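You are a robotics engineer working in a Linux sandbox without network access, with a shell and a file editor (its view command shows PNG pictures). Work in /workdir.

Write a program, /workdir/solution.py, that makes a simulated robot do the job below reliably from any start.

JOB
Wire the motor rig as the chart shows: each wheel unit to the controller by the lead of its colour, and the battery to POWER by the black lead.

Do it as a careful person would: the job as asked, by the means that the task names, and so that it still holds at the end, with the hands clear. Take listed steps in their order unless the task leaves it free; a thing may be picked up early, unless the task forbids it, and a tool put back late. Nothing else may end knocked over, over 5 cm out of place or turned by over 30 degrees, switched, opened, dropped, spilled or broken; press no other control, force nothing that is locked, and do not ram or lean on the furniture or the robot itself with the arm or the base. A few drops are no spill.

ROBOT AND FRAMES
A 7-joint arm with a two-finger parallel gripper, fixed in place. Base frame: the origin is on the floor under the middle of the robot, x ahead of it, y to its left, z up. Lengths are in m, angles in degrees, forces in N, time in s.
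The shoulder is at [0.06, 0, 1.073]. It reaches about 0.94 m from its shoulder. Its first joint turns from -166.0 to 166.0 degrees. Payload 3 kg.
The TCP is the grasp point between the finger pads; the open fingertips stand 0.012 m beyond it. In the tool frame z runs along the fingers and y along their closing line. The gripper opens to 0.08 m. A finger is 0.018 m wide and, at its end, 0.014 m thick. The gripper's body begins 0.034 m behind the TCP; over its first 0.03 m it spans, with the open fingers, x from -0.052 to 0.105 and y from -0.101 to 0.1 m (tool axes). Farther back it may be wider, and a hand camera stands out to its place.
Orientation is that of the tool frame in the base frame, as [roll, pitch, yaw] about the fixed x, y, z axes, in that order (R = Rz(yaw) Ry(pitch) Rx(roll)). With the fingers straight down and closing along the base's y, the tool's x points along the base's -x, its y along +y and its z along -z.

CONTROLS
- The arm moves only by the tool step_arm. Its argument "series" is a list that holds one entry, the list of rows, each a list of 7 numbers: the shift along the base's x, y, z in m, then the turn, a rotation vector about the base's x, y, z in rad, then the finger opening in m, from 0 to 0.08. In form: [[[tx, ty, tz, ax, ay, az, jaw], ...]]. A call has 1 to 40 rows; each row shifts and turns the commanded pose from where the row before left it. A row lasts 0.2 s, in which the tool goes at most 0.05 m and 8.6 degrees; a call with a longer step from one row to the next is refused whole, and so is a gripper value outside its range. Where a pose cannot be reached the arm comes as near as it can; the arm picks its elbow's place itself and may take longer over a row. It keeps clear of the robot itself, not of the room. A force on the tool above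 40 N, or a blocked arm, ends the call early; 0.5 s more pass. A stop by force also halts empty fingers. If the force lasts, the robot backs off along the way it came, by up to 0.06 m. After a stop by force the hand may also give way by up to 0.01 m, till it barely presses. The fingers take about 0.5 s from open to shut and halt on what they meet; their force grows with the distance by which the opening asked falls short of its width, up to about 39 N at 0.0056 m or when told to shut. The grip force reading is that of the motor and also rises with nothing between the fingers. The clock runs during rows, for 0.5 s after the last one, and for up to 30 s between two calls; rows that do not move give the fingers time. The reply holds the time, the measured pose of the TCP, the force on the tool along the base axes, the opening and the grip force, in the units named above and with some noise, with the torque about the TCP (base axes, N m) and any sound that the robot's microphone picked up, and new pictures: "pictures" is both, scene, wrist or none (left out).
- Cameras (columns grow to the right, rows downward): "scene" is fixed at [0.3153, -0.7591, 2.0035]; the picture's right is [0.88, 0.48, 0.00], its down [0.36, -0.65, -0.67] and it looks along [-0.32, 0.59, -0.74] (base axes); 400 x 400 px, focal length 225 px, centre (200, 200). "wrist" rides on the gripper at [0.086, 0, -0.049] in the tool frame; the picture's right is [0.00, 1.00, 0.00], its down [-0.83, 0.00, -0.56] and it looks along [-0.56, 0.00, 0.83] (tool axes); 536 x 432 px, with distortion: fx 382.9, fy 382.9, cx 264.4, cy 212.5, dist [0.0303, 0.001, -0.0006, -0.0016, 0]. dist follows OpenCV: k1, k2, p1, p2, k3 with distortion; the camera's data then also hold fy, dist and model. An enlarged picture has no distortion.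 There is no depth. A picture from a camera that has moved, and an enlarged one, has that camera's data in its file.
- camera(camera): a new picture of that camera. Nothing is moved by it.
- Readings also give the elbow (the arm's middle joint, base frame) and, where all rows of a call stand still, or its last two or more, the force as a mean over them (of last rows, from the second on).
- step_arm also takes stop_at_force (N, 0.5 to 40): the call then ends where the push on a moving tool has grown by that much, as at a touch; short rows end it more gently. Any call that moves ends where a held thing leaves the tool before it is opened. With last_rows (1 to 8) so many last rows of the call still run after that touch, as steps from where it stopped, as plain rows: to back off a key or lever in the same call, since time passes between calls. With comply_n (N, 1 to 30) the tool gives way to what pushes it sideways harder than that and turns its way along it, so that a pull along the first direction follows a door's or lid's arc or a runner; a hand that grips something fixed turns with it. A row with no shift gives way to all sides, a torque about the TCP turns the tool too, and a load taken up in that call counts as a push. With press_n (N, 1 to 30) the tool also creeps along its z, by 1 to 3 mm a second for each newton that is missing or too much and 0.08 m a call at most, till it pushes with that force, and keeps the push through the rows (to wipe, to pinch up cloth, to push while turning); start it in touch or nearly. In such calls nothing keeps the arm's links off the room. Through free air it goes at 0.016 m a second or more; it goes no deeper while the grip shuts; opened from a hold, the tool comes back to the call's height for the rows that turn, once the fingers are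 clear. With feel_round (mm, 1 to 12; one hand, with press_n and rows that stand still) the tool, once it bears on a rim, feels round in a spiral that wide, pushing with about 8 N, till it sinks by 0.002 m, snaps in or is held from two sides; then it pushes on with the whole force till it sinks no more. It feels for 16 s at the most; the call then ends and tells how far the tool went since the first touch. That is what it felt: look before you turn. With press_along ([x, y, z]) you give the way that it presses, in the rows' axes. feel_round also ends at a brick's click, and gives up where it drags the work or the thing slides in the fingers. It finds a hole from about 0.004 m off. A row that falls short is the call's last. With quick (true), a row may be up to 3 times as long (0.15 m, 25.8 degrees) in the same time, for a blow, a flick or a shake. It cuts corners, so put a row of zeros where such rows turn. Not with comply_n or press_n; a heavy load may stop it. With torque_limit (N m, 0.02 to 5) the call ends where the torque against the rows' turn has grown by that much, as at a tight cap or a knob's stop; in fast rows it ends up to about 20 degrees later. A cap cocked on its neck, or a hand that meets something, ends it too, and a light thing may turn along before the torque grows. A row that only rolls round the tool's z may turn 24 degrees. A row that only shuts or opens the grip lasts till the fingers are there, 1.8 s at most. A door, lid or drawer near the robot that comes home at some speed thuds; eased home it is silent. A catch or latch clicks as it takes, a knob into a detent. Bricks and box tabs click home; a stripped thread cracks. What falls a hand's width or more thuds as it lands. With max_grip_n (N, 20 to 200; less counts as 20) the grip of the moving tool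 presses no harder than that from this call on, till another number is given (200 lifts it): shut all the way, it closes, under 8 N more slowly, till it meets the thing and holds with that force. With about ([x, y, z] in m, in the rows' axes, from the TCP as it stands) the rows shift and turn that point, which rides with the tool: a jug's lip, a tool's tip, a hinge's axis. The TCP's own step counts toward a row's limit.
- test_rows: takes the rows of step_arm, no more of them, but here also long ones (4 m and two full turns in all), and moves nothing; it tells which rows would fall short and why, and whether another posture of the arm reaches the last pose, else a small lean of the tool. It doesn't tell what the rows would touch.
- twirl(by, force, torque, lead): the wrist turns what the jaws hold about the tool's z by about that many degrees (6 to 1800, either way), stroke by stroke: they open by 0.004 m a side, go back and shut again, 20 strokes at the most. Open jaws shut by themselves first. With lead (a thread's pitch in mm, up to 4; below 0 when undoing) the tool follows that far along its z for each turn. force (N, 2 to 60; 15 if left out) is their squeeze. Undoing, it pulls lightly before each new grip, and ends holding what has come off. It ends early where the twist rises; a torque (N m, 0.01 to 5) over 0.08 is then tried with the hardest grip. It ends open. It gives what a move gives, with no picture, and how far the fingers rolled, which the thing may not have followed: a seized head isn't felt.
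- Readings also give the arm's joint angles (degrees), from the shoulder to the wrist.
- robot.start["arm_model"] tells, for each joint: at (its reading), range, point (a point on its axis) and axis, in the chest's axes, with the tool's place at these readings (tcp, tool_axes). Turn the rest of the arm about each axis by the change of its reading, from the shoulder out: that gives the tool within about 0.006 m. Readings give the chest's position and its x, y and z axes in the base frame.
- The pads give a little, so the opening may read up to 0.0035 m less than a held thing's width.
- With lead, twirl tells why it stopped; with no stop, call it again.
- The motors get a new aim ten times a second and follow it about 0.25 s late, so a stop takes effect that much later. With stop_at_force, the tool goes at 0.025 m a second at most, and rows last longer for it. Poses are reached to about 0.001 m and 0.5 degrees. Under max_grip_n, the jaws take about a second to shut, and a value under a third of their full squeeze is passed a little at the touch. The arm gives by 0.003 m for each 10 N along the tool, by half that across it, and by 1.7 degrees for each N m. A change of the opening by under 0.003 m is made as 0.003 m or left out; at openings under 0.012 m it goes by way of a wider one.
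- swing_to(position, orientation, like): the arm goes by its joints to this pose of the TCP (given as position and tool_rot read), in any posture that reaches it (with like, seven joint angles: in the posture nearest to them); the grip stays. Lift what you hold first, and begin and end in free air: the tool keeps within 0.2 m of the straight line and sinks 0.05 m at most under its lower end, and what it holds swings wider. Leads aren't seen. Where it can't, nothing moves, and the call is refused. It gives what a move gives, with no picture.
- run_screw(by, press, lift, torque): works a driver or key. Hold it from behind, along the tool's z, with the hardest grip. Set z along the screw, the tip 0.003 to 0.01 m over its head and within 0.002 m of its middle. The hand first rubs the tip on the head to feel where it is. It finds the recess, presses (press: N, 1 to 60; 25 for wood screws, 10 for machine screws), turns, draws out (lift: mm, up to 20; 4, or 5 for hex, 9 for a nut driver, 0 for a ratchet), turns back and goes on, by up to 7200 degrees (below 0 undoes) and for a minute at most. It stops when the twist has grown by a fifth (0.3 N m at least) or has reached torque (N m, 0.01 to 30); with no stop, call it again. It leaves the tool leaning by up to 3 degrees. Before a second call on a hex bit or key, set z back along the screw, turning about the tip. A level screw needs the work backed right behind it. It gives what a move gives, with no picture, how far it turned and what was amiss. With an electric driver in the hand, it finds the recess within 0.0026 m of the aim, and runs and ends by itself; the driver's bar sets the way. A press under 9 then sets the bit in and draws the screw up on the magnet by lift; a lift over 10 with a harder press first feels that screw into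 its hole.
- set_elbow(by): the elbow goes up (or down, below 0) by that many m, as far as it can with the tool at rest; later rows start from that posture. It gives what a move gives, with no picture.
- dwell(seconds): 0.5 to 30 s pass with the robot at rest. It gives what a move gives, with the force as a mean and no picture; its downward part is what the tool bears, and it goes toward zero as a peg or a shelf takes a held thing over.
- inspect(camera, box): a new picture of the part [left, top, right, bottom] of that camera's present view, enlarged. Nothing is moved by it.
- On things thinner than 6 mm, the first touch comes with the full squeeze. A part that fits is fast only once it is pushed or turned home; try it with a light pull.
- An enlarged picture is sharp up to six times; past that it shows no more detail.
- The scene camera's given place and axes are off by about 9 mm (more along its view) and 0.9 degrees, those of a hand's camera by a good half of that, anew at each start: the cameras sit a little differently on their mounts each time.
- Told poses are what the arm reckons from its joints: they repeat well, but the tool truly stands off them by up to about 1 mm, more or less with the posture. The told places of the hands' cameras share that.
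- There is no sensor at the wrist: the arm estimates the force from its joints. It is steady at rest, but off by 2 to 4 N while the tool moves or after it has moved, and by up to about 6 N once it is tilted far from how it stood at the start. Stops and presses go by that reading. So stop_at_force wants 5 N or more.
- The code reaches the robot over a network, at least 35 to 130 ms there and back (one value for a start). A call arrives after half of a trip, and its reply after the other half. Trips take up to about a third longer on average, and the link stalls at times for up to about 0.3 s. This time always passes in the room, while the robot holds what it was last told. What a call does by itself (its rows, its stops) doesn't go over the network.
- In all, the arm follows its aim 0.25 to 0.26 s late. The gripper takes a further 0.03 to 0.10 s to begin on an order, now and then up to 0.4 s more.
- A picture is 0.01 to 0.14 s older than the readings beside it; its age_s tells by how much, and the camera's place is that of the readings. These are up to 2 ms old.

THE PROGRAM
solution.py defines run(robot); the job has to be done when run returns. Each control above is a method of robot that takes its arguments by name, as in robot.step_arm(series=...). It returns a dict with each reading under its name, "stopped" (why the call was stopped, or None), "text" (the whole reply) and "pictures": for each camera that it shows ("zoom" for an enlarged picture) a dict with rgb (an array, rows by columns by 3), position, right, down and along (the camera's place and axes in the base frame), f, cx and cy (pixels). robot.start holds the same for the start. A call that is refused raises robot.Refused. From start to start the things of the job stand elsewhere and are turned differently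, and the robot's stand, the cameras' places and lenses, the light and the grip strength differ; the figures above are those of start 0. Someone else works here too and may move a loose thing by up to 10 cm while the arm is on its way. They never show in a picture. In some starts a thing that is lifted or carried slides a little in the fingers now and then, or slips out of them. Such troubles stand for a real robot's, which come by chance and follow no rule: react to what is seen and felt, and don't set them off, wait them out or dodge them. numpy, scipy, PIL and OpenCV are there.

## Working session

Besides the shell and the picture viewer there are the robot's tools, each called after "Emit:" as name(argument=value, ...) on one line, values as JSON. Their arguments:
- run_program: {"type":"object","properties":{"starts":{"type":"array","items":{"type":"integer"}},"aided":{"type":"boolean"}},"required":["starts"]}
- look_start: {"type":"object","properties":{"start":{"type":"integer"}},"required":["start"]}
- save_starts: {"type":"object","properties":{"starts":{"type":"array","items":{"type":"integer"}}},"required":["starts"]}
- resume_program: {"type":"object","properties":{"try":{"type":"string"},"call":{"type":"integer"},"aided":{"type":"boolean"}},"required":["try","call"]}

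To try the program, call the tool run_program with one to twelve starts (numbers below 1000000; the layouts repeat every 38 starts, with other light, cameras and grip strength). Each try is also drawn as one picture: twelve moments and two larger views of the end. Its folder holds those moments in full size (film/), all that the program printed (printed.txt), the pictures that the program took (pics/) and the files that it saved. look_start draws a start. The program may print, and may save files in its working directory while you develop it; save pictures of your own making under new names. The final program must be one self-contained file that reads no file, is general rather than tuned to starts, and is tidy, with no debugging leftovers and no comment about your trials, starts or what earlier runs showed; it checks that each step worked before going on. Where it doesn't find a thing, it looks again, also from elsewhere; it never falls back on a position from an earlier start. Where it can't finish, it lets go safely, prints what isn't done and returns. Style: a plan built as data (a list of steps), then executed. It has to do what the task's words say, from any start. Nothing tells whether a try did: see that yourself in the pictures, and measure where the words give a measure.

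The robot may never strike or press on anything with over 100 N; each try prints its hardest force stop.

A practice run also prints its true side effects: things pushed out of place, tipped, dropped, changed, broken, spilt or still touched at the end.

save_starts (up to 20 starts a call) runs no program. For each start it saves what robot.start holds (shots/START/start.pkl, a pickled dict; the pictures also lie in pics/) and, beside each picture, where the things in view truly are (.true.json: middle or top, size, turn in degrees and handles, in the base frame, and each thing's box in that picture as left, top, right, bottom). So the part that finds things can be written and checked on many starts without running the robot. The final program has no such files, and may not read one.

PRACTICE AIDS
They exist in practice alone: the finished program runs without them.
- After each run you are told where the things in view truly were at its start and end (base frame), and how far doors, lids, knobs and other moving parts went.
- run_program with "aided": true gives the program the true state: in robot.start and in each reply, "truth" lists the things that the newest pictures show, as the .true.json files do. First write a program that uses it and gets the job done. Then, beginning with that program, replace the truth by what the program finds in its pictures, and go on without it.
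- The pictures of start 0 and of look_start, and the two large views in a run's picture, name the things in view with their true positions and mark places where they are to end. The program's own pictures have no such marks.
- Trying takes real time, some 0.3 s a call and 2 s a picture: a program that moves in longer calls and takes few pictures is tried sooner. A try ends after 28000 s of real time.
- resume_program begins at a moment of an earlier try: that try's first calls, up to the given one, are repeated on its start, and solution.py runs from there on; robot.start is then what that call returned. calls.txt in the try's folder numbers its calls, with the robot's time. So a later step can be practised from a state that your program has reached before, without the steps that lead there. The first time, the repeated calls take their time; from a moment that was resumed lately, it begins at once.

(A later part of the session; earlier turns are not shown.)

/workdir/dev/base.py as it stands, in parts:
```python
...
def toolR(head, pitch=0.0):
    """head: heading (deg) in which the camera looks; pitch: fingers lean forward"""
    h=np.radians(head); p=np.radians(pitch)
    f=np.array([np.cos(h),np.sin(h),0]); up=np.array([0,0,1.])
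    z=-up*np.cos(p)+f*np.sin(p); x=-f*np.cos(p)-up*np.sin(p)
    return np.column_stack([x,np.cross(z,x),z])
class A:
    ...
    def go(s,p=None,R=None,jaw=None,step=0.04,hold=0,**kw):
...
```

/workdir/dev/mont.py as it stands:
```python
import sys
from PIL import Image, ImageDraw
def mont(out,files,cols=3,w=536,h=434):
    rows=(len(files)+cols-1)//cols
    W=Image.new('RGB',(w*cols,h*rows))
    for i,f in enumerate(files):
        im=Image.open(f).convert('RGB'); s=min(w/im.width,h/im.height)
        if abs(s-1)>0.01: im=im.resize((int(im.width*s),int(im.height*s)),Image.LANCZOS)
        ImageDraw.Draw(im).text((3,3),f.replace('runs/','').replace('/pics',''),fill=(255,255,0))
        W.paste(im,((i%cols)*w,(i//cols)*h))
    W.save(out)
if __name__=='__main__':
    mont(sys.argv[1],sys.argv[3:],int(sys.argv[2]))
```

View /workdir/pics/m.png

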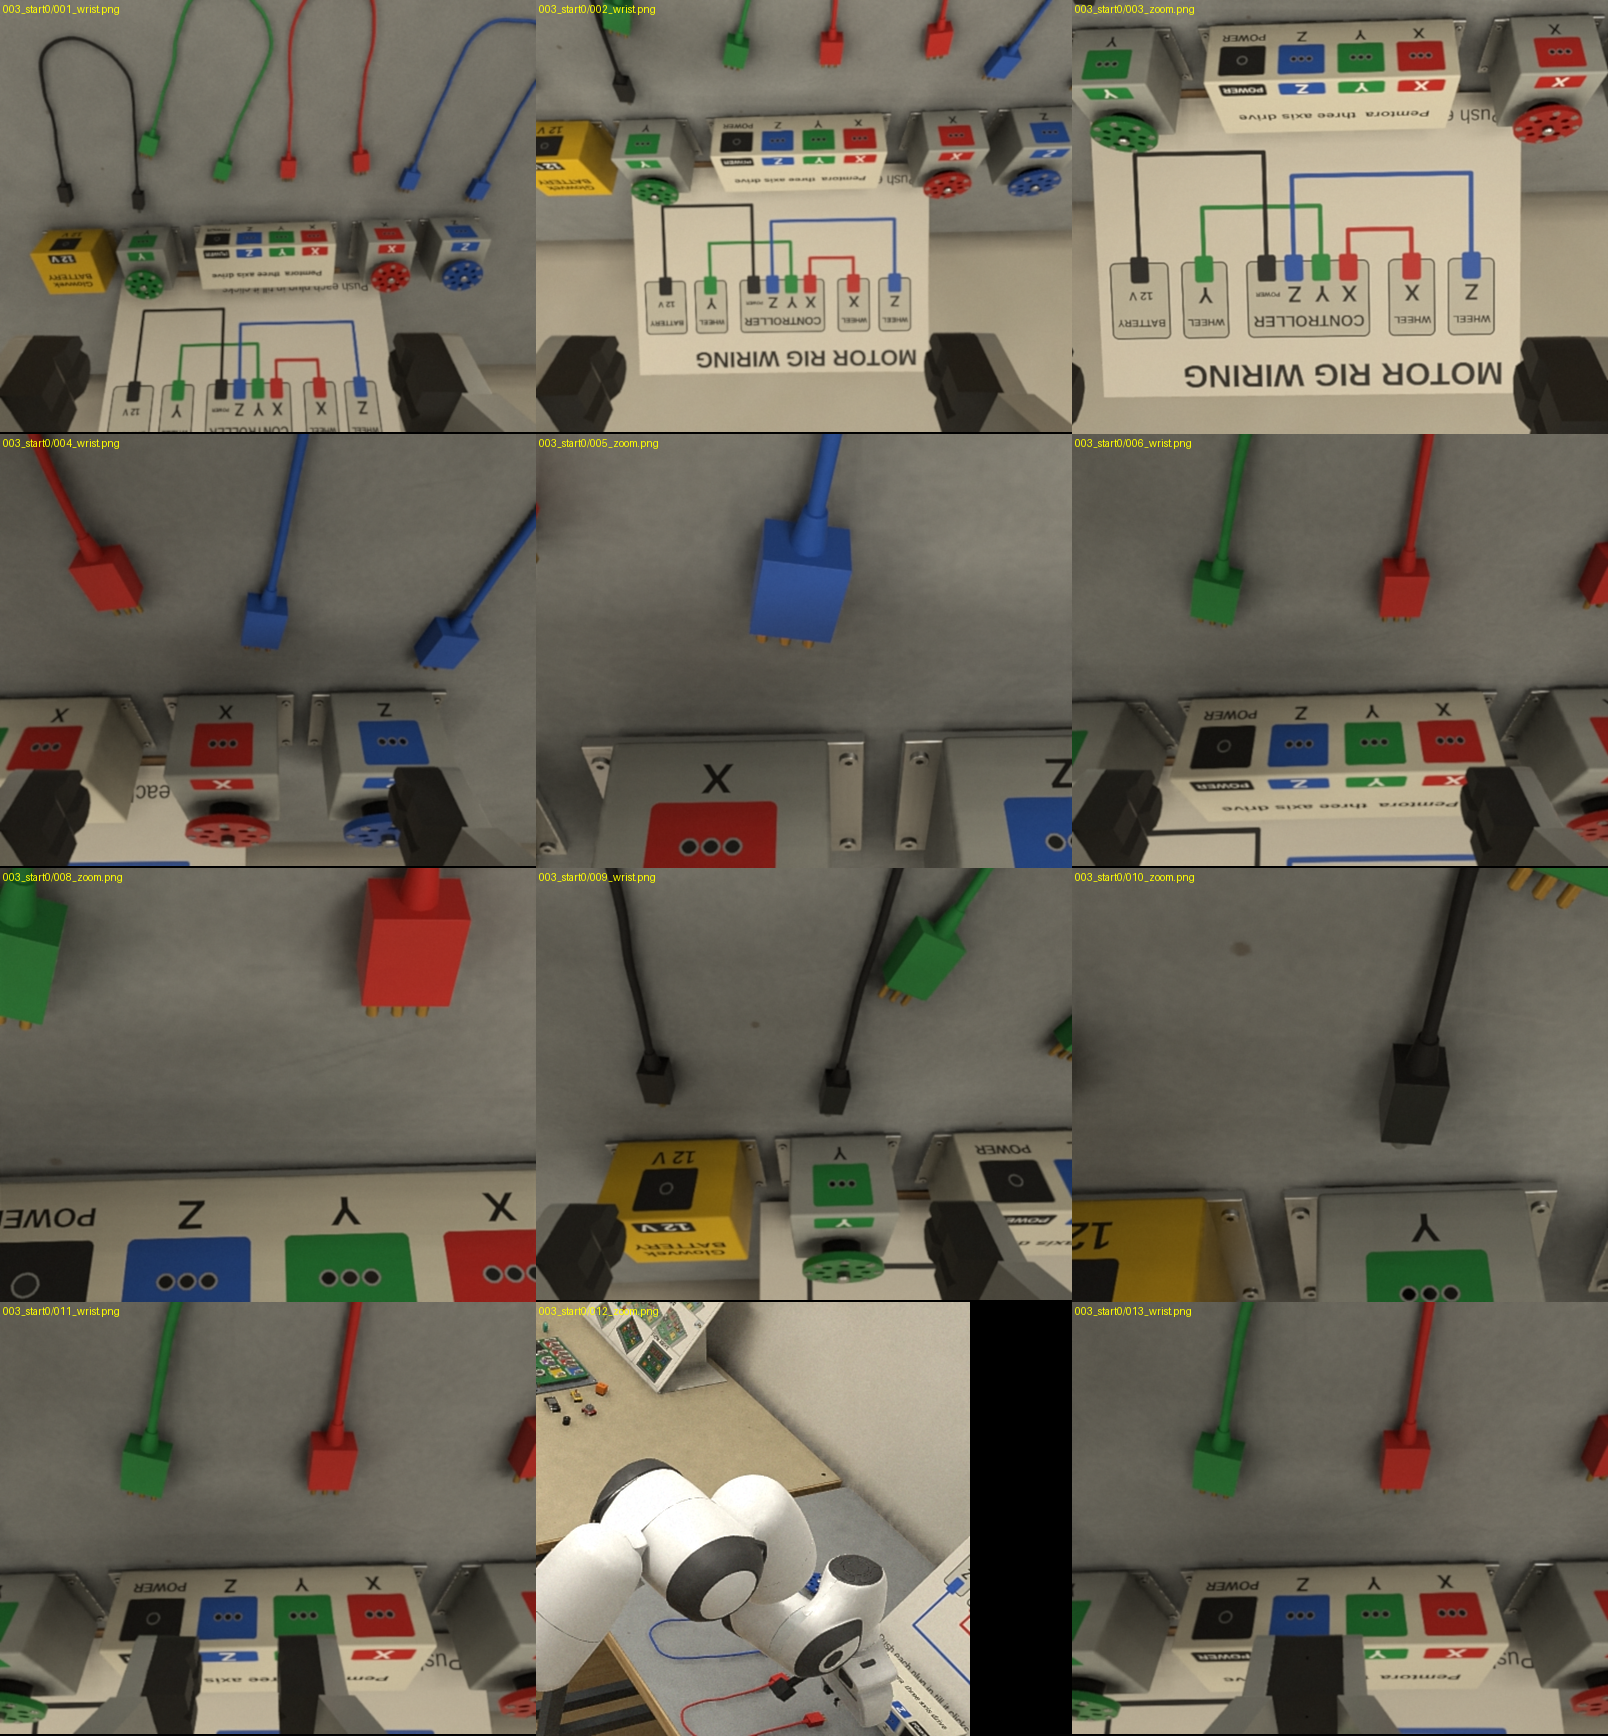

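```bash
cd /workdir; cat > dev/cam.py <<'EOF'
import json, numpy as np, cv2
from PIL import Image
def load(path):
    c=json.load(open(path+'.json')); c['rgb']=np.array(Image.open(path+'.png').convert('RGB')); return c
def ray(c,uv):
    K=np.array([[c['f'],0,c['cx']],[0,c.get('fy',c['f']),c['cy']],[0,0,1]])
    x=cv2.undistortPoints(np.array(uv,float).reshape(1,1,2),K,np.array(c.get('dist',[0]*5),float)).ravel()
    d=np.array(c['right'])*x[0]+np.array(c['down'])*x[1]+np.array(c['along']); return np.array(c['position']),d/np.linalg.norm(d)
def tri(obs):
    A=np.zeros((3,3));b=np.zeros(3)
    for c,uv in obs:
        o,d=ray(c,uv);P=np.eye(3)-np.outer(d,d);A+=P;b+=P@o
    return np.linalg.solve(A,b)
EOF
cd dev; python3 -c "
from cam import *
L=lambda n:load('../runs/003_start0/pics/'+n)
a,b,c,d,e=L('001_wrist'),L('002_wrist'),L('004_wrist'),L('006_wrist'),L('009_wrist')
h=np.radians(44);M=np.array([[np.cos(h),np.sin(h),0],[-np.sin(h),np.cos(h),0],[0,0,1]])
for n,o in dict(X=[(a,(386,233)),(c,(223,310))],Z=[(a,(455,232)),(c,(392,307))],cX=[(a,(314,236)),(d,(379,306))],cY=[(a,(282,237)),(d,(303,308))],cZ=[(a,(249,238)),(d,(226,310))],cP=[(a,(216,240)),(d,(152,312))],Y=[(a,(142,242)),(e,(306,316))],B=[(a,(67,245)),(e,(130,321))],wheelX=[(a,(391,279)),(c,(227,406))],wheelXfront=[(a,(389,262)),(c,(227,379))],ctrltop=[(a,(195,250)),(d,(97,345))],ctrlbot=[(a,(198,226)),(d,(117,264))]).items():
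    p=tri(o);print(n,p.round(4),(M@p).round(4))
import pickle
from scipy.spatial.transform import Rotation as Rot
for i in range(20):
    d=pickle.load(open(f'../shots/{i}/start.pkl','rb')); w=d['pictures']['wrist']
    R=Rot.from_euler('xyz',d['tool_rot'],degrees=True).as_matrix()
    print(i,(R.T@(w['position']-d['position'])).round(4),(R.T@w['along']).round(3),(R.T@w['right']).round(3),w['f'],w['fy'],w['cx'],w['cy'],w['dist'],w['rgb'].shape)
for i in range(20):
    T={}
    for k in ('scene','wrist'):
        for t in json.load(open(f'../shots/{i}/pics/000_{k}.true.json'))['things']: T[(t['name'],tuple(t['centre']))]=t
    print(i,' '.join('%s(%.2f,%.2f,%.3f,h%d,t%d)'%(t['name'][:3],*t['centre'],t['yaw']+90,t['tilt']) for t in T.values() if 'lead' not in t['name']))
"; python3 -c "
from PIL import Image
print(Image.open('../runs/003_start0/film.png').size,Image.open('../runs/003_start0/film/05_8s.png').size)"
```

```text
X [0.4406 0.7056 0.7755] [0.8071 0.2015 0.7755]
Z [0.3716 0.7786 0.7729] [0.8082 0.302  0.7729]
cX [0.5126 0.6309 0.7774] [0.807  0.0978 0.7774]
cY [0.5456 0.5989 0.7773] [0.8085 0.0518 0.7773]
cZ [0.5794 0.5656 0.7773] [0.8097 0.0044 0.7773]
cP [0.6158 0.5347 0.7754] [ 0.8144 -0.0432  0.7754]
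Y [0.6862 0.4573 0.7793] [ 0.8113 -0.1477  0.7793]
B [0.7688 0.3823 0.7763] [ 0.8186 -0.259   0.7763]
wheelX [0.4731 0.7403 0.8177] [0.8546 0.2039 0.8177]
wheelXfront [0.4595 0.726  0.8064] [0.8348 0.203  0.8064]
ctrltop [0.636  0.5151 0.7956] [ 0.8153 -0.0713  0.7956]
ctrlbot [0.6396 0.5133 0.7375] [ 0.8167 -0.0751  0.7375]
0 [ 0.0859  0.0003 -0.0495] [-0.563 -0.001  0.827] [-0.001  1.     0.001] 382.9 382.9 264.4 212.5 [ 0.0303  0.001  -0.0006 -0.0016  0.    ] (432, 536, 3)
1 [ 0.0858  0.     -0.0494] [-0.563 -0.     0.826] [-0.001  1.    -0.   ] 382.9 382.9 264.4 212.5 [ 0.0303  0.001  -0.0006 -0.0016  0.    ] (432, 536, 3)
2 [ 0.0863  0.     -0.0494] [-0.563  0.001  0.826] [ 0.002  1.    -0.   ] 382.9 382.9 264.4 212.5 [ 0.0303  0.001  -0.0006 -0.0016  0.    ] (432, 536, 3)
3 [ 0.086   0.0005 -0.0493] [-0.562  0.001  0.827] [ 0.001  1.    -0.   ] 382.9 382.9 264.4 212.5 [ 0.0303  0.001  -0.0006 -0.0016  0.    ] (432, 536, 3)
4 [ 0.0857 -0.0003 -0.0497] [-0.563  0.     0.826] [0.001 1.    0.   ] 382.9 382.9 264.4 212.5 [ 0.0303  0.001  -0.0006 -0.0016  0.    ] (432, 536, 3)
5 [ 0.0857  0.0002 -0.0494] [-0.562  0.001  0.827] [ 0.     1.    -0.001] 382.9 382.9 264.4 212.5 [ 0.0303  0.001  -0.0006 -0.0016  0.    ] (432, 536, 3)
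6 [ 0.0856 -0.0006 -0.0496] [-0.561  0.     0.828] [0. 1. 0.] 382.9 382.9 264.4 212.5 [ 0.0303  0.001  -0.0006 -0.0016  0.    ] (432, 536, 3)
7 [ 0.0864  0.0001 -0.0491] [-0.562 -0.     0.827] [0.001 1.    0.001] 382.9 382.9 264.4 212.5 [ 0.0303  0.001  -0.0006 -0.0016  0.    ] (432, 536, 3)
8 [ 0.0858  0.0002 -0.0494] [-0.562 -0.     0.827] [-0.  1.  0.] 382.9 382.9 264.4 212.5 [ 0.0303  0.001  -0.0006 -0.0016  0.    ] (432, 536, 3)
9 [ 0.0856 -0.0003 -0.0493] [-0.564 -0.     0.825] [-0.  1.  0.] 382.9 382.9 264.4 212.5 [ 0.0303  0.001  -0.0006 -0.0016  0.    ] (432, 536, 3)
10 [ 0.0859  0.0001 -0.0495] [-0.562 -0.001  0.827] [0.001 1.    0.001] 382.9 382.9 264.4 212.5 [ 0.0303  0.001  -0.0006 -0.0016  0.    ] (432, 536, 3)
11 [ 0.0863 -0.0001 -0.0496] [-0.563 -0.001  0.827] [-0.001  1.     0.   ] 382.9 382.9 264.4 212.5 [ 0.0303  0.001  -0.0006 -0.0016  0.    ] (432, 536, 3)
12 [ 0.0856  0.     -0.0494] [-0.563 -0.001  0.827] [-0.002  1.    -0.   ] 382.9 382.9 264.4 212.5 [ 0.0303  0.001  -0.0006 -0.0016  0.    ] (432, 536, 3)
13 [ 0.0857  0.0001 -0.0494] [-0.563  0.     0.826] [0.001 1.    0.   ] 382.9 382.9 264.4 212.5 [ 0.0303  0.001  -0.0006 -0.0016  0.    ] (432, 536, 3)
14 [ 0.0863  0.0001 -0.0491] [-0.561  0.001  0.828] [-0.002  1.    -0.002] 382.9 382.9 264.4 212.5 [ 0.0303  0.001  -0.0006 -0.0016  0.    ] (432, 536, 3)
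15 [ 0.0856 -0.0002 -0.0496] [-0.562 -0.     0.827] [-0.001  1.    -0.   ] 382.9 382.9 264.4 212.5 [ 0.0303  0.001  -0.0006 -0.0016  0.    ] (432, 536, 3)
16 [ 0.0862  0.0006 -0.0494] [-0.562  0.     0.828] [0. 1. 0.] 382.9 382.9 264.4 212.5 [ 0.0303  0.001  -0.0006 -0.0016  0.    ] (432, 536, 3)
17 [ 0.0857  0.0004 -0.0492] [-0.563 -0.001  0.826] [-0.002  1.    -0.   ] 382.9 382.9 264.4 212.5 [ 0.0303  0.001  -0.0006 -0.0016  0.    ] (432, 536, 3)
18 [ 0.0863  0.0003 -0.0497] [-0.562 -0.     0.827] [-0.001  1.     0.   ] 382.9 382.9 264.4 212.5 [ 0.0303  0.001  -0.0006 -0.0016  0.    ] (432, 536, 3)
19 [ 0.086   0.0004 -0.0493] [-0.561 -0.001  0.828] [0.001 1.    0.002] 382.9 382.9 264.4 212.5 [ 0.0303  0.001  -0.0006 -0.0016  0.    ] (432, 536, 3)
0 red(0.39,0.61,0.747,h52,t90) red(0.47,0.54,0.747,h42,t90) gre(0.53,0.48,0.747,h24,t90) gre(0.56,0.39,0.747,h20,t90) blu(0.31,0.76,0.747,h33,t90) blu(0.36,0.68,0.747,h33,t90) bla(0.65,0.42,0.747,h36,t90) bla(0.71,0.34,0.747,h36,t90)
1 red(0.34,0.49,0.747,h36,t90) red(0.39,0.41,0.747,h36,t90) gre(0.41,0.36,0.747,h34,t90) gre(0.47,0.28,0.747,h38,t90) bla(0.51,0.34,0.747,h39,t90) bla(0.57,0.27,0.747,h39,t90) wir(0.71,0.50,0.873,h45,t0)
2 red(0.26,0.62,0.747,h24,t90) red(0.30,0.53,0.747,h24,t90) gre(0.35,0.48,0.747,h41,t90) gre(0.42,0.41,0.747,h41,t90) blu(0.19,0.52,0.747,h44,t88) bla(0.49,0.42,0.747,h29,t90) bla(0.54,0.33,0.747,h29,t90)
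3 red(0.29,0.49,0.747,h77,t90) red(0.39,0.47,0.747,h78,t90) gre(0.46,0.39,0.747,h40,t90) gre(0.52,0.32,0.747,h39,t90) blu(0.15,0.59,0.747,h52,t90) blu(0.23,0.53,0.747,h52,t90) bla(0.43,0.34,0.747,h19,t89)
4 red(0.35,0.59,0.747,h36,t90) red(0.41,0.51,0.747,h36,t90) gre(0.48,0.46,0.747,h63,t90) gre(0.57,0.41,0.747,h63,t90) blu(0.24,0.75,0.747,h41,t90) blu(0.31,0.68,0.747,h41,t90) bla(0.56,0.31,0.747,h82,t90) bla(0.66,0.30,0.747,h82,t90)
5 gre(0.51,0.38,0.747,h34,t90) bla(0.64,0.30,0.747,h12,t90) bla(0.66,0.20,0.747,h12,t90)
6 bla(0.47,0.38,0.747,h41,t90) bla(0.53,0.30,0.747,h41,t90)
7 red(0.34,0.45,0.747,h57,t90) gre(0.42,0.47,0.747,h51,t90) gre(0.50,0.41,0.747,h42,t90) bla(0.43,0.42,0.747,h43,t90) bla(0.49,0.34,0.747,h41,t90) wir(0.60,0.71,0.873,h40,t0)
8 gre(0.59,0.39,0.747,h60,t90) bla(0.55,0.27,0.747,h84,t90) bla(0.65,0.26,0.747,h84,t90)
9 red(0.47,0.52,0.747,h30,t90) red(0.53,0.43,0.747,h30,t90) gre(0.58,0.34,0.747,h68,t90) gre(0.68,0.30,0.747,h67,t90) blu(0.32,0.62,0.747,h47,t90) blu(0.39,0.55,0.747,h47,t90) bla(0.54,0.28,0.747,h68,t90) bla(0.63,0.24,0.747,h66,t90)
10 red(0.39,0.57,0.747,h54,t90) gre(0.42,0.49,0.747,h68,t90) gre(0.51,0.46,0.747,h68,t90) bla(0.44,0.39,0.747,h17,t89) bla(0.47,0.29,0.747,h20,t90)
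11 red(0.51,0.43,0.747,h50,t90) red(0.59,0.37,0.747,h50,t90) gre(0.63,0.46,0.747,h42,t90) gre(0.70,0.38,0.747,h42,t90) blu(0.34,0.60,0.747,h42,t90) blu(0.41,0.53,0.747,h42,t90) bla(0.61,0.25,0.747,h58,t90)
12 red(0.40,0.54,0.747,h36,t90) red(0.46,0.46,0.747,h36,t90) gre(0.50,0.43,0.747,h26,t90) gre(0.55,0.34,0.747,h26,t90) blu(0.26,0.58,0.747,h46,t90) blu(0.33,0.51,0.747,h46,t90) bla(0.64,0.33,0.747,h36,t90) bla(0.70,0.25,0.747,h36,t90)
13 red(0.29,0.64,0.747,h6,t90) red(0.30,0.54,0.747,h6,t90) gre(0.40,0.51,0.747,h45,t90) gre(0.47,0.43,0.747,h45,t90) blu(0.15,0.60,0.747,h42,t90) blu(0.22,0.53,0.747,h42,t90) bla(0.47,0.37,0.747,h38,t90) bla(0.53,0.29,0.747,h38,t90)
14 bla(0.72,0.35,0.747,h50,t90)
15 red(0.34,0.52,0.747,h58,t90) red(0.42,0.46,0.747,h58,t90) gre(0.44,0.41,0.747,h80,t90) gre(0.54,0.39,0.747,h80,t90) blu(0.32,0.64,0.747,h30,t90) bla(0.68,0.34,0.747,h47,t90) bla(0.75,0.27,0.747,h46,t90)
16 red(0.38,0.48,0.747,h71,t90) red(0.47,0.45,0.747,h71,t90) gre(0.52,0.39,0.747,h74,t90) gre(0.61,0.36,0.747,h74,t90) blu(0.25,0.60,0.747,h24,t90) blu(0.29,0.51,0.747,h24,t90) bla(0.58,0.29,0.747,h41,t90) bla(0.65,0.22,0.747,h41,t90)
17 gre(0.54,0.31,0.747,h16,t90) bla(0.64,0.27,0.747,h50,t90) bla(0.72,0.20,0.747,h50,t90)
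18 red(0.30,0.56,0.747,h40,t90) red(0.37,0.48,0.747,h40,t90) gre(0.37,0.41,0.747,h55,t90) gre(0.45,0.36,0.747,h55,t90) bla(0.35,0.29,0.747,h38,t88) bla(0.41,0.21,0.747,h39,t90) wir(0.53,0.70,0.873,h51,t0)
19 bla(0.50,0.47,0.747,h60,t90) bla(0.59,0.42,0.747,h60,t90)
(1280, 1000) (640, 400)
```

View /workdir/runs/003_start0/film.png

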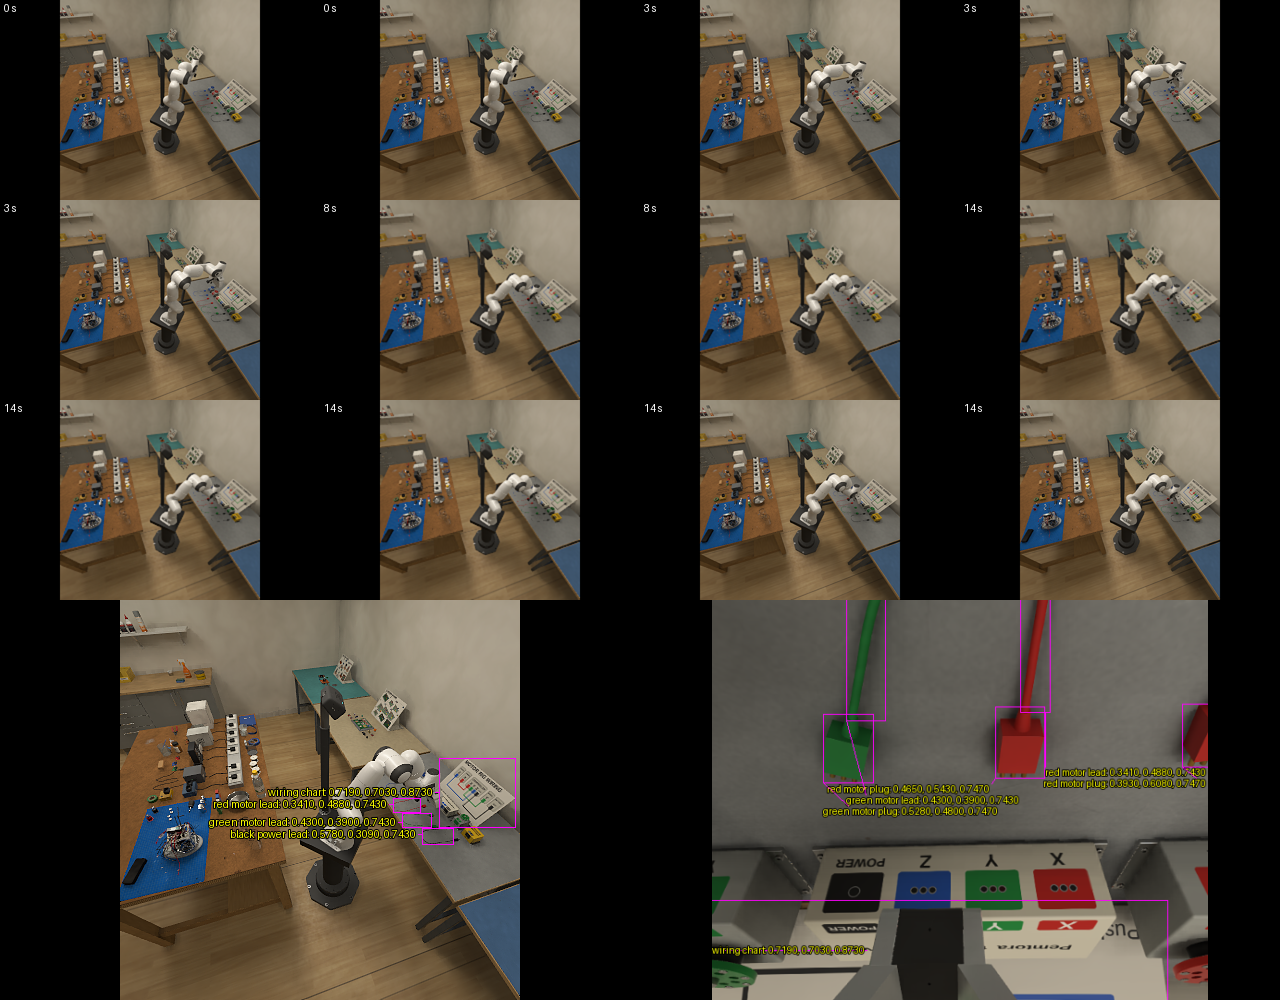

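```bash
cd /workdir; cat dev/base.py > solution.py; cat >> solution.py <<'EOF'
def run(robot):
    a=A(robot)
    h=45; f=np.array([np.cos(np.radians(h)),np.sin(np.radians(h)),0]); l=np.array([-f[1],f[0],0])
    c=np.array([0.562,0.582,0.777]); Z=np.array([0,0,1.])
    def still():
        a.r=robot.step_arm(series=[[[0,0,0,0,0,0,a.jaw]]]); print('   still',a.r['position'],a.r['tool_rot'],a.r['time_s'])
    def dw():
        a.r=robot.dwell(seconds=0.5); print('   dwell',a.r['position'],a.r['tool_rot'],a.r['time_s'])
    a.go(c-0.15*f+0.3*Z,toolR(h,10)); dw();dw();dw();still();still(); robot.camera(camera='wrist')
    a.go(c-0.15*f+0.15*Z,toolR(h,10)); still();still();still();dw(); robot.camera(camera='wrist')
    for d,s,z,hh,p in [(0.1,0.2,0.1,0,10),(0.1,-0.2,0.1,0,10),(0.1,-0.1,0.12,40,10),(0.1,0.1,0.12,-40,10),(0.04,0,0.2,0,-20),(0.15,0,0.12,0,35),(0.05,0,0.03,0,10)]:
        a.go(c-d*f+s*l+z*Z,toolR(h+hh,p),hold=4,pictures='wrist')
    robot.inspect(camera='wrist',box=[130,220,260,330])
    robot.inspect(camera='wrist',box=[0,220,130,330])
    # fingers over bare table
    a.go([0.12,0.72,0.86],toolR(h+20,10))
    a.go([0.06,0.78,0.80],toolR(h+20,10),hold=3,pictures='wrist')
    for j in (0.05,0.03,0.02):
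        a.go(jaw=j,hold=3,pictures='wrist')
    robot.inspect(camera='wrist',box=[120,290,360,432])
    # plug from above and the side
    a.go([0.25,0.66,0.86],toolR(h+20,0),jaw=0.08)
    for P,hd in (([0.364,0.679,0.747],33),([0.707,0.342,0.747],36)):
        P=np.array(P)
        a.go(P+0.16*Z-0.03*f,toolR(hd,0))
        for hh,p,z in ((hd+90,0,0.1),(hd+90,-40,0.12)):
            R=toolR(hh,p); al=R@np.array([-0.563,0,0.827]); cam=R@np.array([0.086,0,-0.0494])
            t=(z+cam[2])/-al[2]
            a.go(P-al*t-cam,R,hold=4)
            robot.inspect(camera='wrist',box=[190,150,340,272])
EOF
```

```text
(no output)
```

Emit:
run_program(starts=[0], aided=true)

```text
start 0: the program ran to its end; ended at 62 s after 39 calls; force stops 0; side effects: none; picture: runs/004_start0/film.png
truly, at the start (base frame, m): red motor lead middle [0.341, 0.488, 0.743]; red motor plug middle [0.393, 0.608, 0.747], turned -38.0 degrees; red motor plug middle [0.465, 0.543, 0.747], turned -48.0 degrees; green motor lead middle [0.43, 0.39, 0.743]; green motor plug middle [0.528, 0.48, 0.747], turned -66.0 degrees; green motor plug middle [0.564, 0.387, 0.747], turned -70.0 degrees; blue motor lead middle [0.233, 0.652, 0.743]; blue motor plug middle [0.31, 0.762, 0.747], turned -57.0 degrees; blue motor plug middle [0.364, 0.679, 0.747], turned -57.0 degrees; black power lead middle [0.578, 0.309, 0.743]; black power plug middle [0.648, 0.423, 0.747], turned -54.0 degrees; black power plug middle [0.707, 0.342, 0.747], turned -54.0 degrees
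truly, at the end (base frame, m): red motor lead middle [0.341, 0.488, 0.743]; green motor lead middle [0.43, 0.39, 0.743]; green motor plug middle [0.564, 0.387, 0.747], turned -70.0 degrees; black power lead middle [0.578, 0.309, 0.743]; black power plug middle [0.648, 0.423, 0.747], turned -54.0 degrees; black power plug middle [0.707, 0.342, 0.747], turned -54.0 degrees; wiring chart middle [0.719, 0.703, 0.873], turned -46.0 degrees
9.8, 34.9, -134.9] F [-0.4, 0.8, 1.6] T [0.08, 0.04, 0.0] w 0.0799 0.0 None t 31.4 [63.1, 22.9, -12.5, 133.5, -0.6, -10.5, 8.6]
go [0.5266 0.5466 0.807 ] -> [0.5272, 0.5462, 0.8071] [180.0, 10.1, -135.1] F [-1.1, 0.6, 0.2] T [-0.02, 0.02, 0.06] w 0.0799 0.1 None t 33.5 [50.8, 45.8, -1.4, 93.8, 0.3, 30.3, 4.7]
go [0.12 0.72 0.86] -> [0.1197, 0.7207, 0.8596] [-179.9, 9.8, -115.1] F [0.6, 0.3, -0.5] T [0.09, -0.02, 0.18] w 0.0799 0.1 None t 36.6 [84.9, 41.1, 1.0, 92.8, -6.9, 37.2, 25.9]
go [0.06 0.78 0.8 ] -> [0.0601, 0.7794, 0.8] [179.8, 10.2, -115.2] F [-0.7, -0.7, 1.0] T [0.1, -0.02, 0.08] w 0.0799 0.0 None t 38.4 [89.9, 57.7, 0.9, 72.0, -7.7, 41.2, 30.9]
go [0.0601 0.7794 0.8   ] -> [0.0601, 0.7794, 0.8] [179.8, 10.2, -115.2] F [-0.6, -0.7, 1.0] T [0.08, -0.02, 0.08] w 0.0502 0.1 None t 40.0 [89.9, 57.7, 0.9, 72.0, -7.7, 41.2, 30.9]
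go [0.0601 0.7794 0.8   ] -> [0.0601, 0.7794, 0.8] [179.8, 10.2, -115.2] F [-0.8, -0.7, 1.0] T [0.09, -0.03, 0.08] w 0.03 0.1 None t 41.6 [89.9, 57.7, 0.9, 72.0, -7.7, 41.2, 30.9]
go [0.0601 0.7794 0.8   ] -> [0.0601, 0.7794, 0.8] [179.8, 10.2, -115.2] F [-0.7, -0.6, 1.0] T [0.09, -0.03, 0.07] w 0.0201 0.1 None t 43.3 [89.9, 57.7, 0.9, 72.0, -7.7, 41.2, 30.9]
go [0.25 0.66 0.86] -> [0.2503, 0.6603, 0.8608] [-179.9, 0.2, -114.8] F [-0.7, 1.2, -0.3] T [-0.19, -0.06, 0.11] w 0.0795 0.1 None t 45.1 [70.4, 38.6, 4.1, 94.4, -3.7, 46.9, 11.0]
go [0.3428 0.6578 0.907 ] -> [0.3433, 0.6584, 0.9059] [179.9, -0.2, -147.3] F [-1.0, 0.5, -0.7] T [-0.08, -0.05, 0.08] w 0.0795 0.0 None t 46.7 [69.7, 39.9, -3.8, 84.7, 3.2, 55.6, 32.2]
go [0.3726 0.6658 0.847 ] -> [0.3719, 0.6651, 0.8472] [-179.8, 0.2, -56.7] F [-0.9, 0.3, -0.1] T [0.06, -0.05, 0.14] w 0.0795 0.0 None t 50.4 [55.2, 49.1, 12.8, 79.0, -12.0, 53.0, -52.4]
go [0.3337 0.7256 0.867 ] -> [0.3499, 0.6998, 0.8583] [-179.9, -22.4, -56.9] F [-0.5, 0.6, 0.9] T [0.06, 0.02, 0.15] w 0.0795 0.0 None t 52.0 [71.2, 74.5, 3.6, 28.5, -20.7, 91.7, -48.5]
go [0.6858 0.3208 0.907 ] -> [0.6856, 0.3192, 0.9063] [179.9, 0.0, -144.2] F [-0.3, 0.7, 0.1] T [-0.07, -0.06, 0.2] w 0.0795 0.0 None t 55.5 [26.6, 37.1, 0.4, 89.4, -0.2, 53.5, -8.6]
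go [0.7162 0.3293 0.847 ] -> [0.7162, 0.3287, 0.8477] [-179.9, -0.4, -53.9] F [-1.2, 0.8, -0.7] T [0.1, -0.02, 0.1] w 0.0795 0.0 None t 59.3 [15.8, 49.3, 14.6, 79.0, -14.2, 53.4, -92.1]
go [0.6743 0.387  0.867 ] -> [0.6744, 0.3872, 0.8669] [180.0, -39.6, -54.0] F [0.7, 0.7, 1.0] T [0.0, 0.07, 0.22] w 0.0795 0.1 None t 61.8 [43.0, 49.0, -3.4, 78.1, -41.9, 64.0, -62.5]
```

```bash
cd /workdir; head -19 runs/004_start0/printed.txt | cut -c1-110; ls runs/004_start0/pics/*.png | xargs -n1 basename | tr '\n' ' '; python3 dev/mont.py pics/m.png 3 $(ls runs/004_start0/pics/*zoom.png) runs/004_start0/pics/009_wrist.png runs/004_start0/pics/013_wrist.png
```

```text
go [0.4559 0.4759 1.077 ] -> [0.4551, 0.4767, 1.0774] [-179.9, 9.9, -135.1] F [-0.8, 0.2, 0.0] T [-0.08, -0.03
   dwell [0.4552, 0.4766, 1.0773] [-179.9, 9.9, -135.1] 4.4
   dwell [0.4552, 0.4766, 1.0773] [-179.9, 9.9, -135.1] 5.4
   dwell [0.4552, 0.4766, 1.0773] [-179.9, 9.9, -135.1] 6.5
   still [0.4568, 0.4762, 1.0773] [-179.9, 9.9, -135.0] 8.0
   still [0.4568, 0.4762, 1.0774] [-179.9, 9.9, -135.1] 8.8
go [0.4559 0.4759 0.927 ] -> [0.4559, 0.4763, 0.9278] [-180.0, 10.0, -135.0] F [-0.4, 0.4, 0.3] T [-0.01, 0.01
   still [0.4557, 0.476, 0.9276] [-179.9, 9.9, -135.1] 11.0
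   still [0.4557, 0.476, 0.9276] [-179.9, 9.9, -135.1] 11.8
   still [0.4557, 0.476, 0.9276] [-179.9, 9.9, -135.1] 12.6
   dwell [0.4557, 0.476, 0.9276] [-179.9, 9.9, -135.1] 13.6
go [0.3499 0.6527 0.877 ] -> [0.3495, 0.6528, 0.8763] [179.8, 10.3, -134.8] F [-0.4, -0.5, -0.2] T [0.09, -0.0
go [0.6327 0.3699 0.877 ] -> [0.6327, 0.37, 0.8776] [-179.9, 9.7, -135.0] F [0.1, -0.1, 1.1] T [0.04, -0.03, 0
go [0.562  0.4406 0.897 ] -> [0.562, 0.4407, 0.8969] [180.0, 10.1, -95.1] F [0.3, 0.5, 0.3] T [0.06, 0.18, 0.0
go [0.4206 0.582  0.897 ] -> [0.4208, 0.5813, 0.8967] [179.9, 9.9, -174.7] F [-1.0, 0.0, -0.8] T [-0.04, -0.09
go [0.5337 0.5537 0.977 ] -> [0.5287, 0.5544, 0.9732] [-179.6, -18.5, -137.0] F [-0.3, 0.8, -1.1] T [-0.12, 0.
go [0.4559 0.4759 0.897 ] -> [0.4552, 0.4765, 0.8973] [-179.8, 34.9, -134.9] F [-0.4, 0.8, 1.6] T [0.08, 0.04,
go [0.5266 0.5466 0.807 ] -> [0.5272, 0.5462, 0.8071] [180.0, 10.1, -135.1] F [-1.1, 0.6, 0.2] T [-0.02, 0.02,
go [0.12 0.72 0.86] -> [0.1197, 0.7207, 0.8596] [-179.9, 9.8, -115.1] F [0.6, 0.3, -0.5] T [0.09, -0.02, 0.18]
000_scene.png 000_wrist.png 008_wrist.png 015_wrist.png 016_wrist.png 018_wrist.png 019_wrist.png 021_wrist.png 022_wrist.png 024_wrist.png 025_wrist.png 027_zoom.png 028_zoom.png 030_wrist.png 031_wrist.png 033_wrist.png 034_wrist.png 035_zoom.png 041_zoom.png 043_zoom.png 047_zoom.png 050_zoom.png Traceback (most recent call last):
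  File "/workdir/dev/mont.py", line 13, in <module>
    mont(sys.argv[1],sys.argv[3:],int(sys.argv[2]))
    ~~~~^^^^^^^^^^^^^^^^^^^^^^^^^^^^^^^^^^^^^^^^^^^
  File "/workdir/dev/mont.py", line 7, in mont
    im=Image.open(f).convert('RGB'); s=min(w/im.width,h/im.height)
       ~~~~~~~~~~^^^
    fp = builtins.open(filename, "rb")
FileNotFoundError: [Errno 2] No such file or directory: 'runs/004_start0/pics/009_wrist.png'
```

View /workdir/pics/m.png

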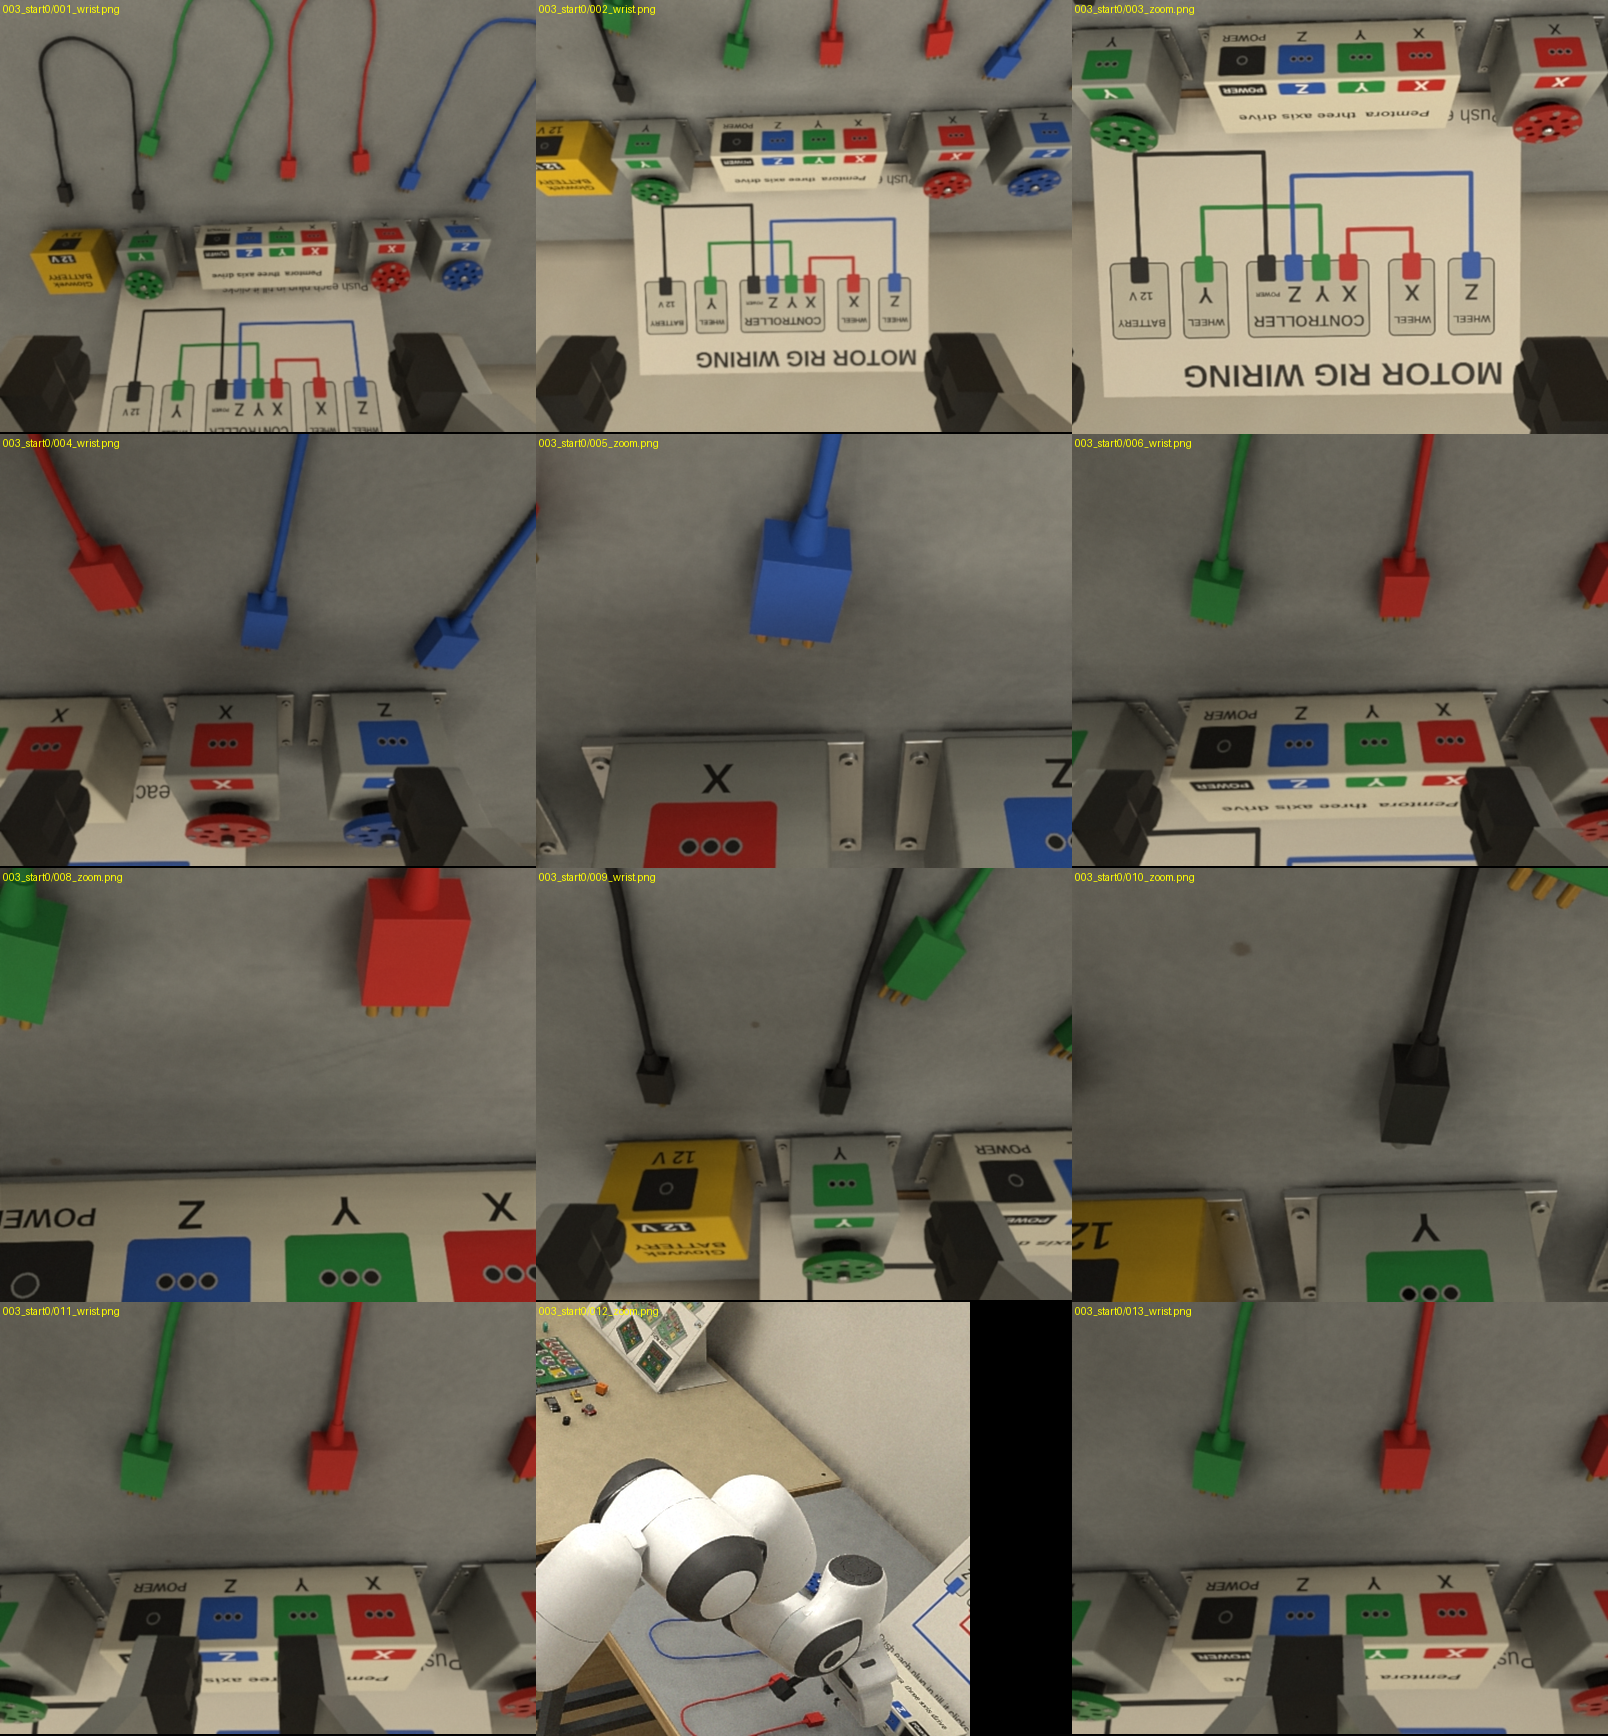

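```bash
cd /workdir; rm pics/m.png; python3 dev/mont.py pics/m.png 3 $(ls runs/004_start0/pics/*zoom.png) runs/004_start0/pics/025_wrist.png runs/004_start0/pics/031_wrist.png
```

```text
(no output)
```

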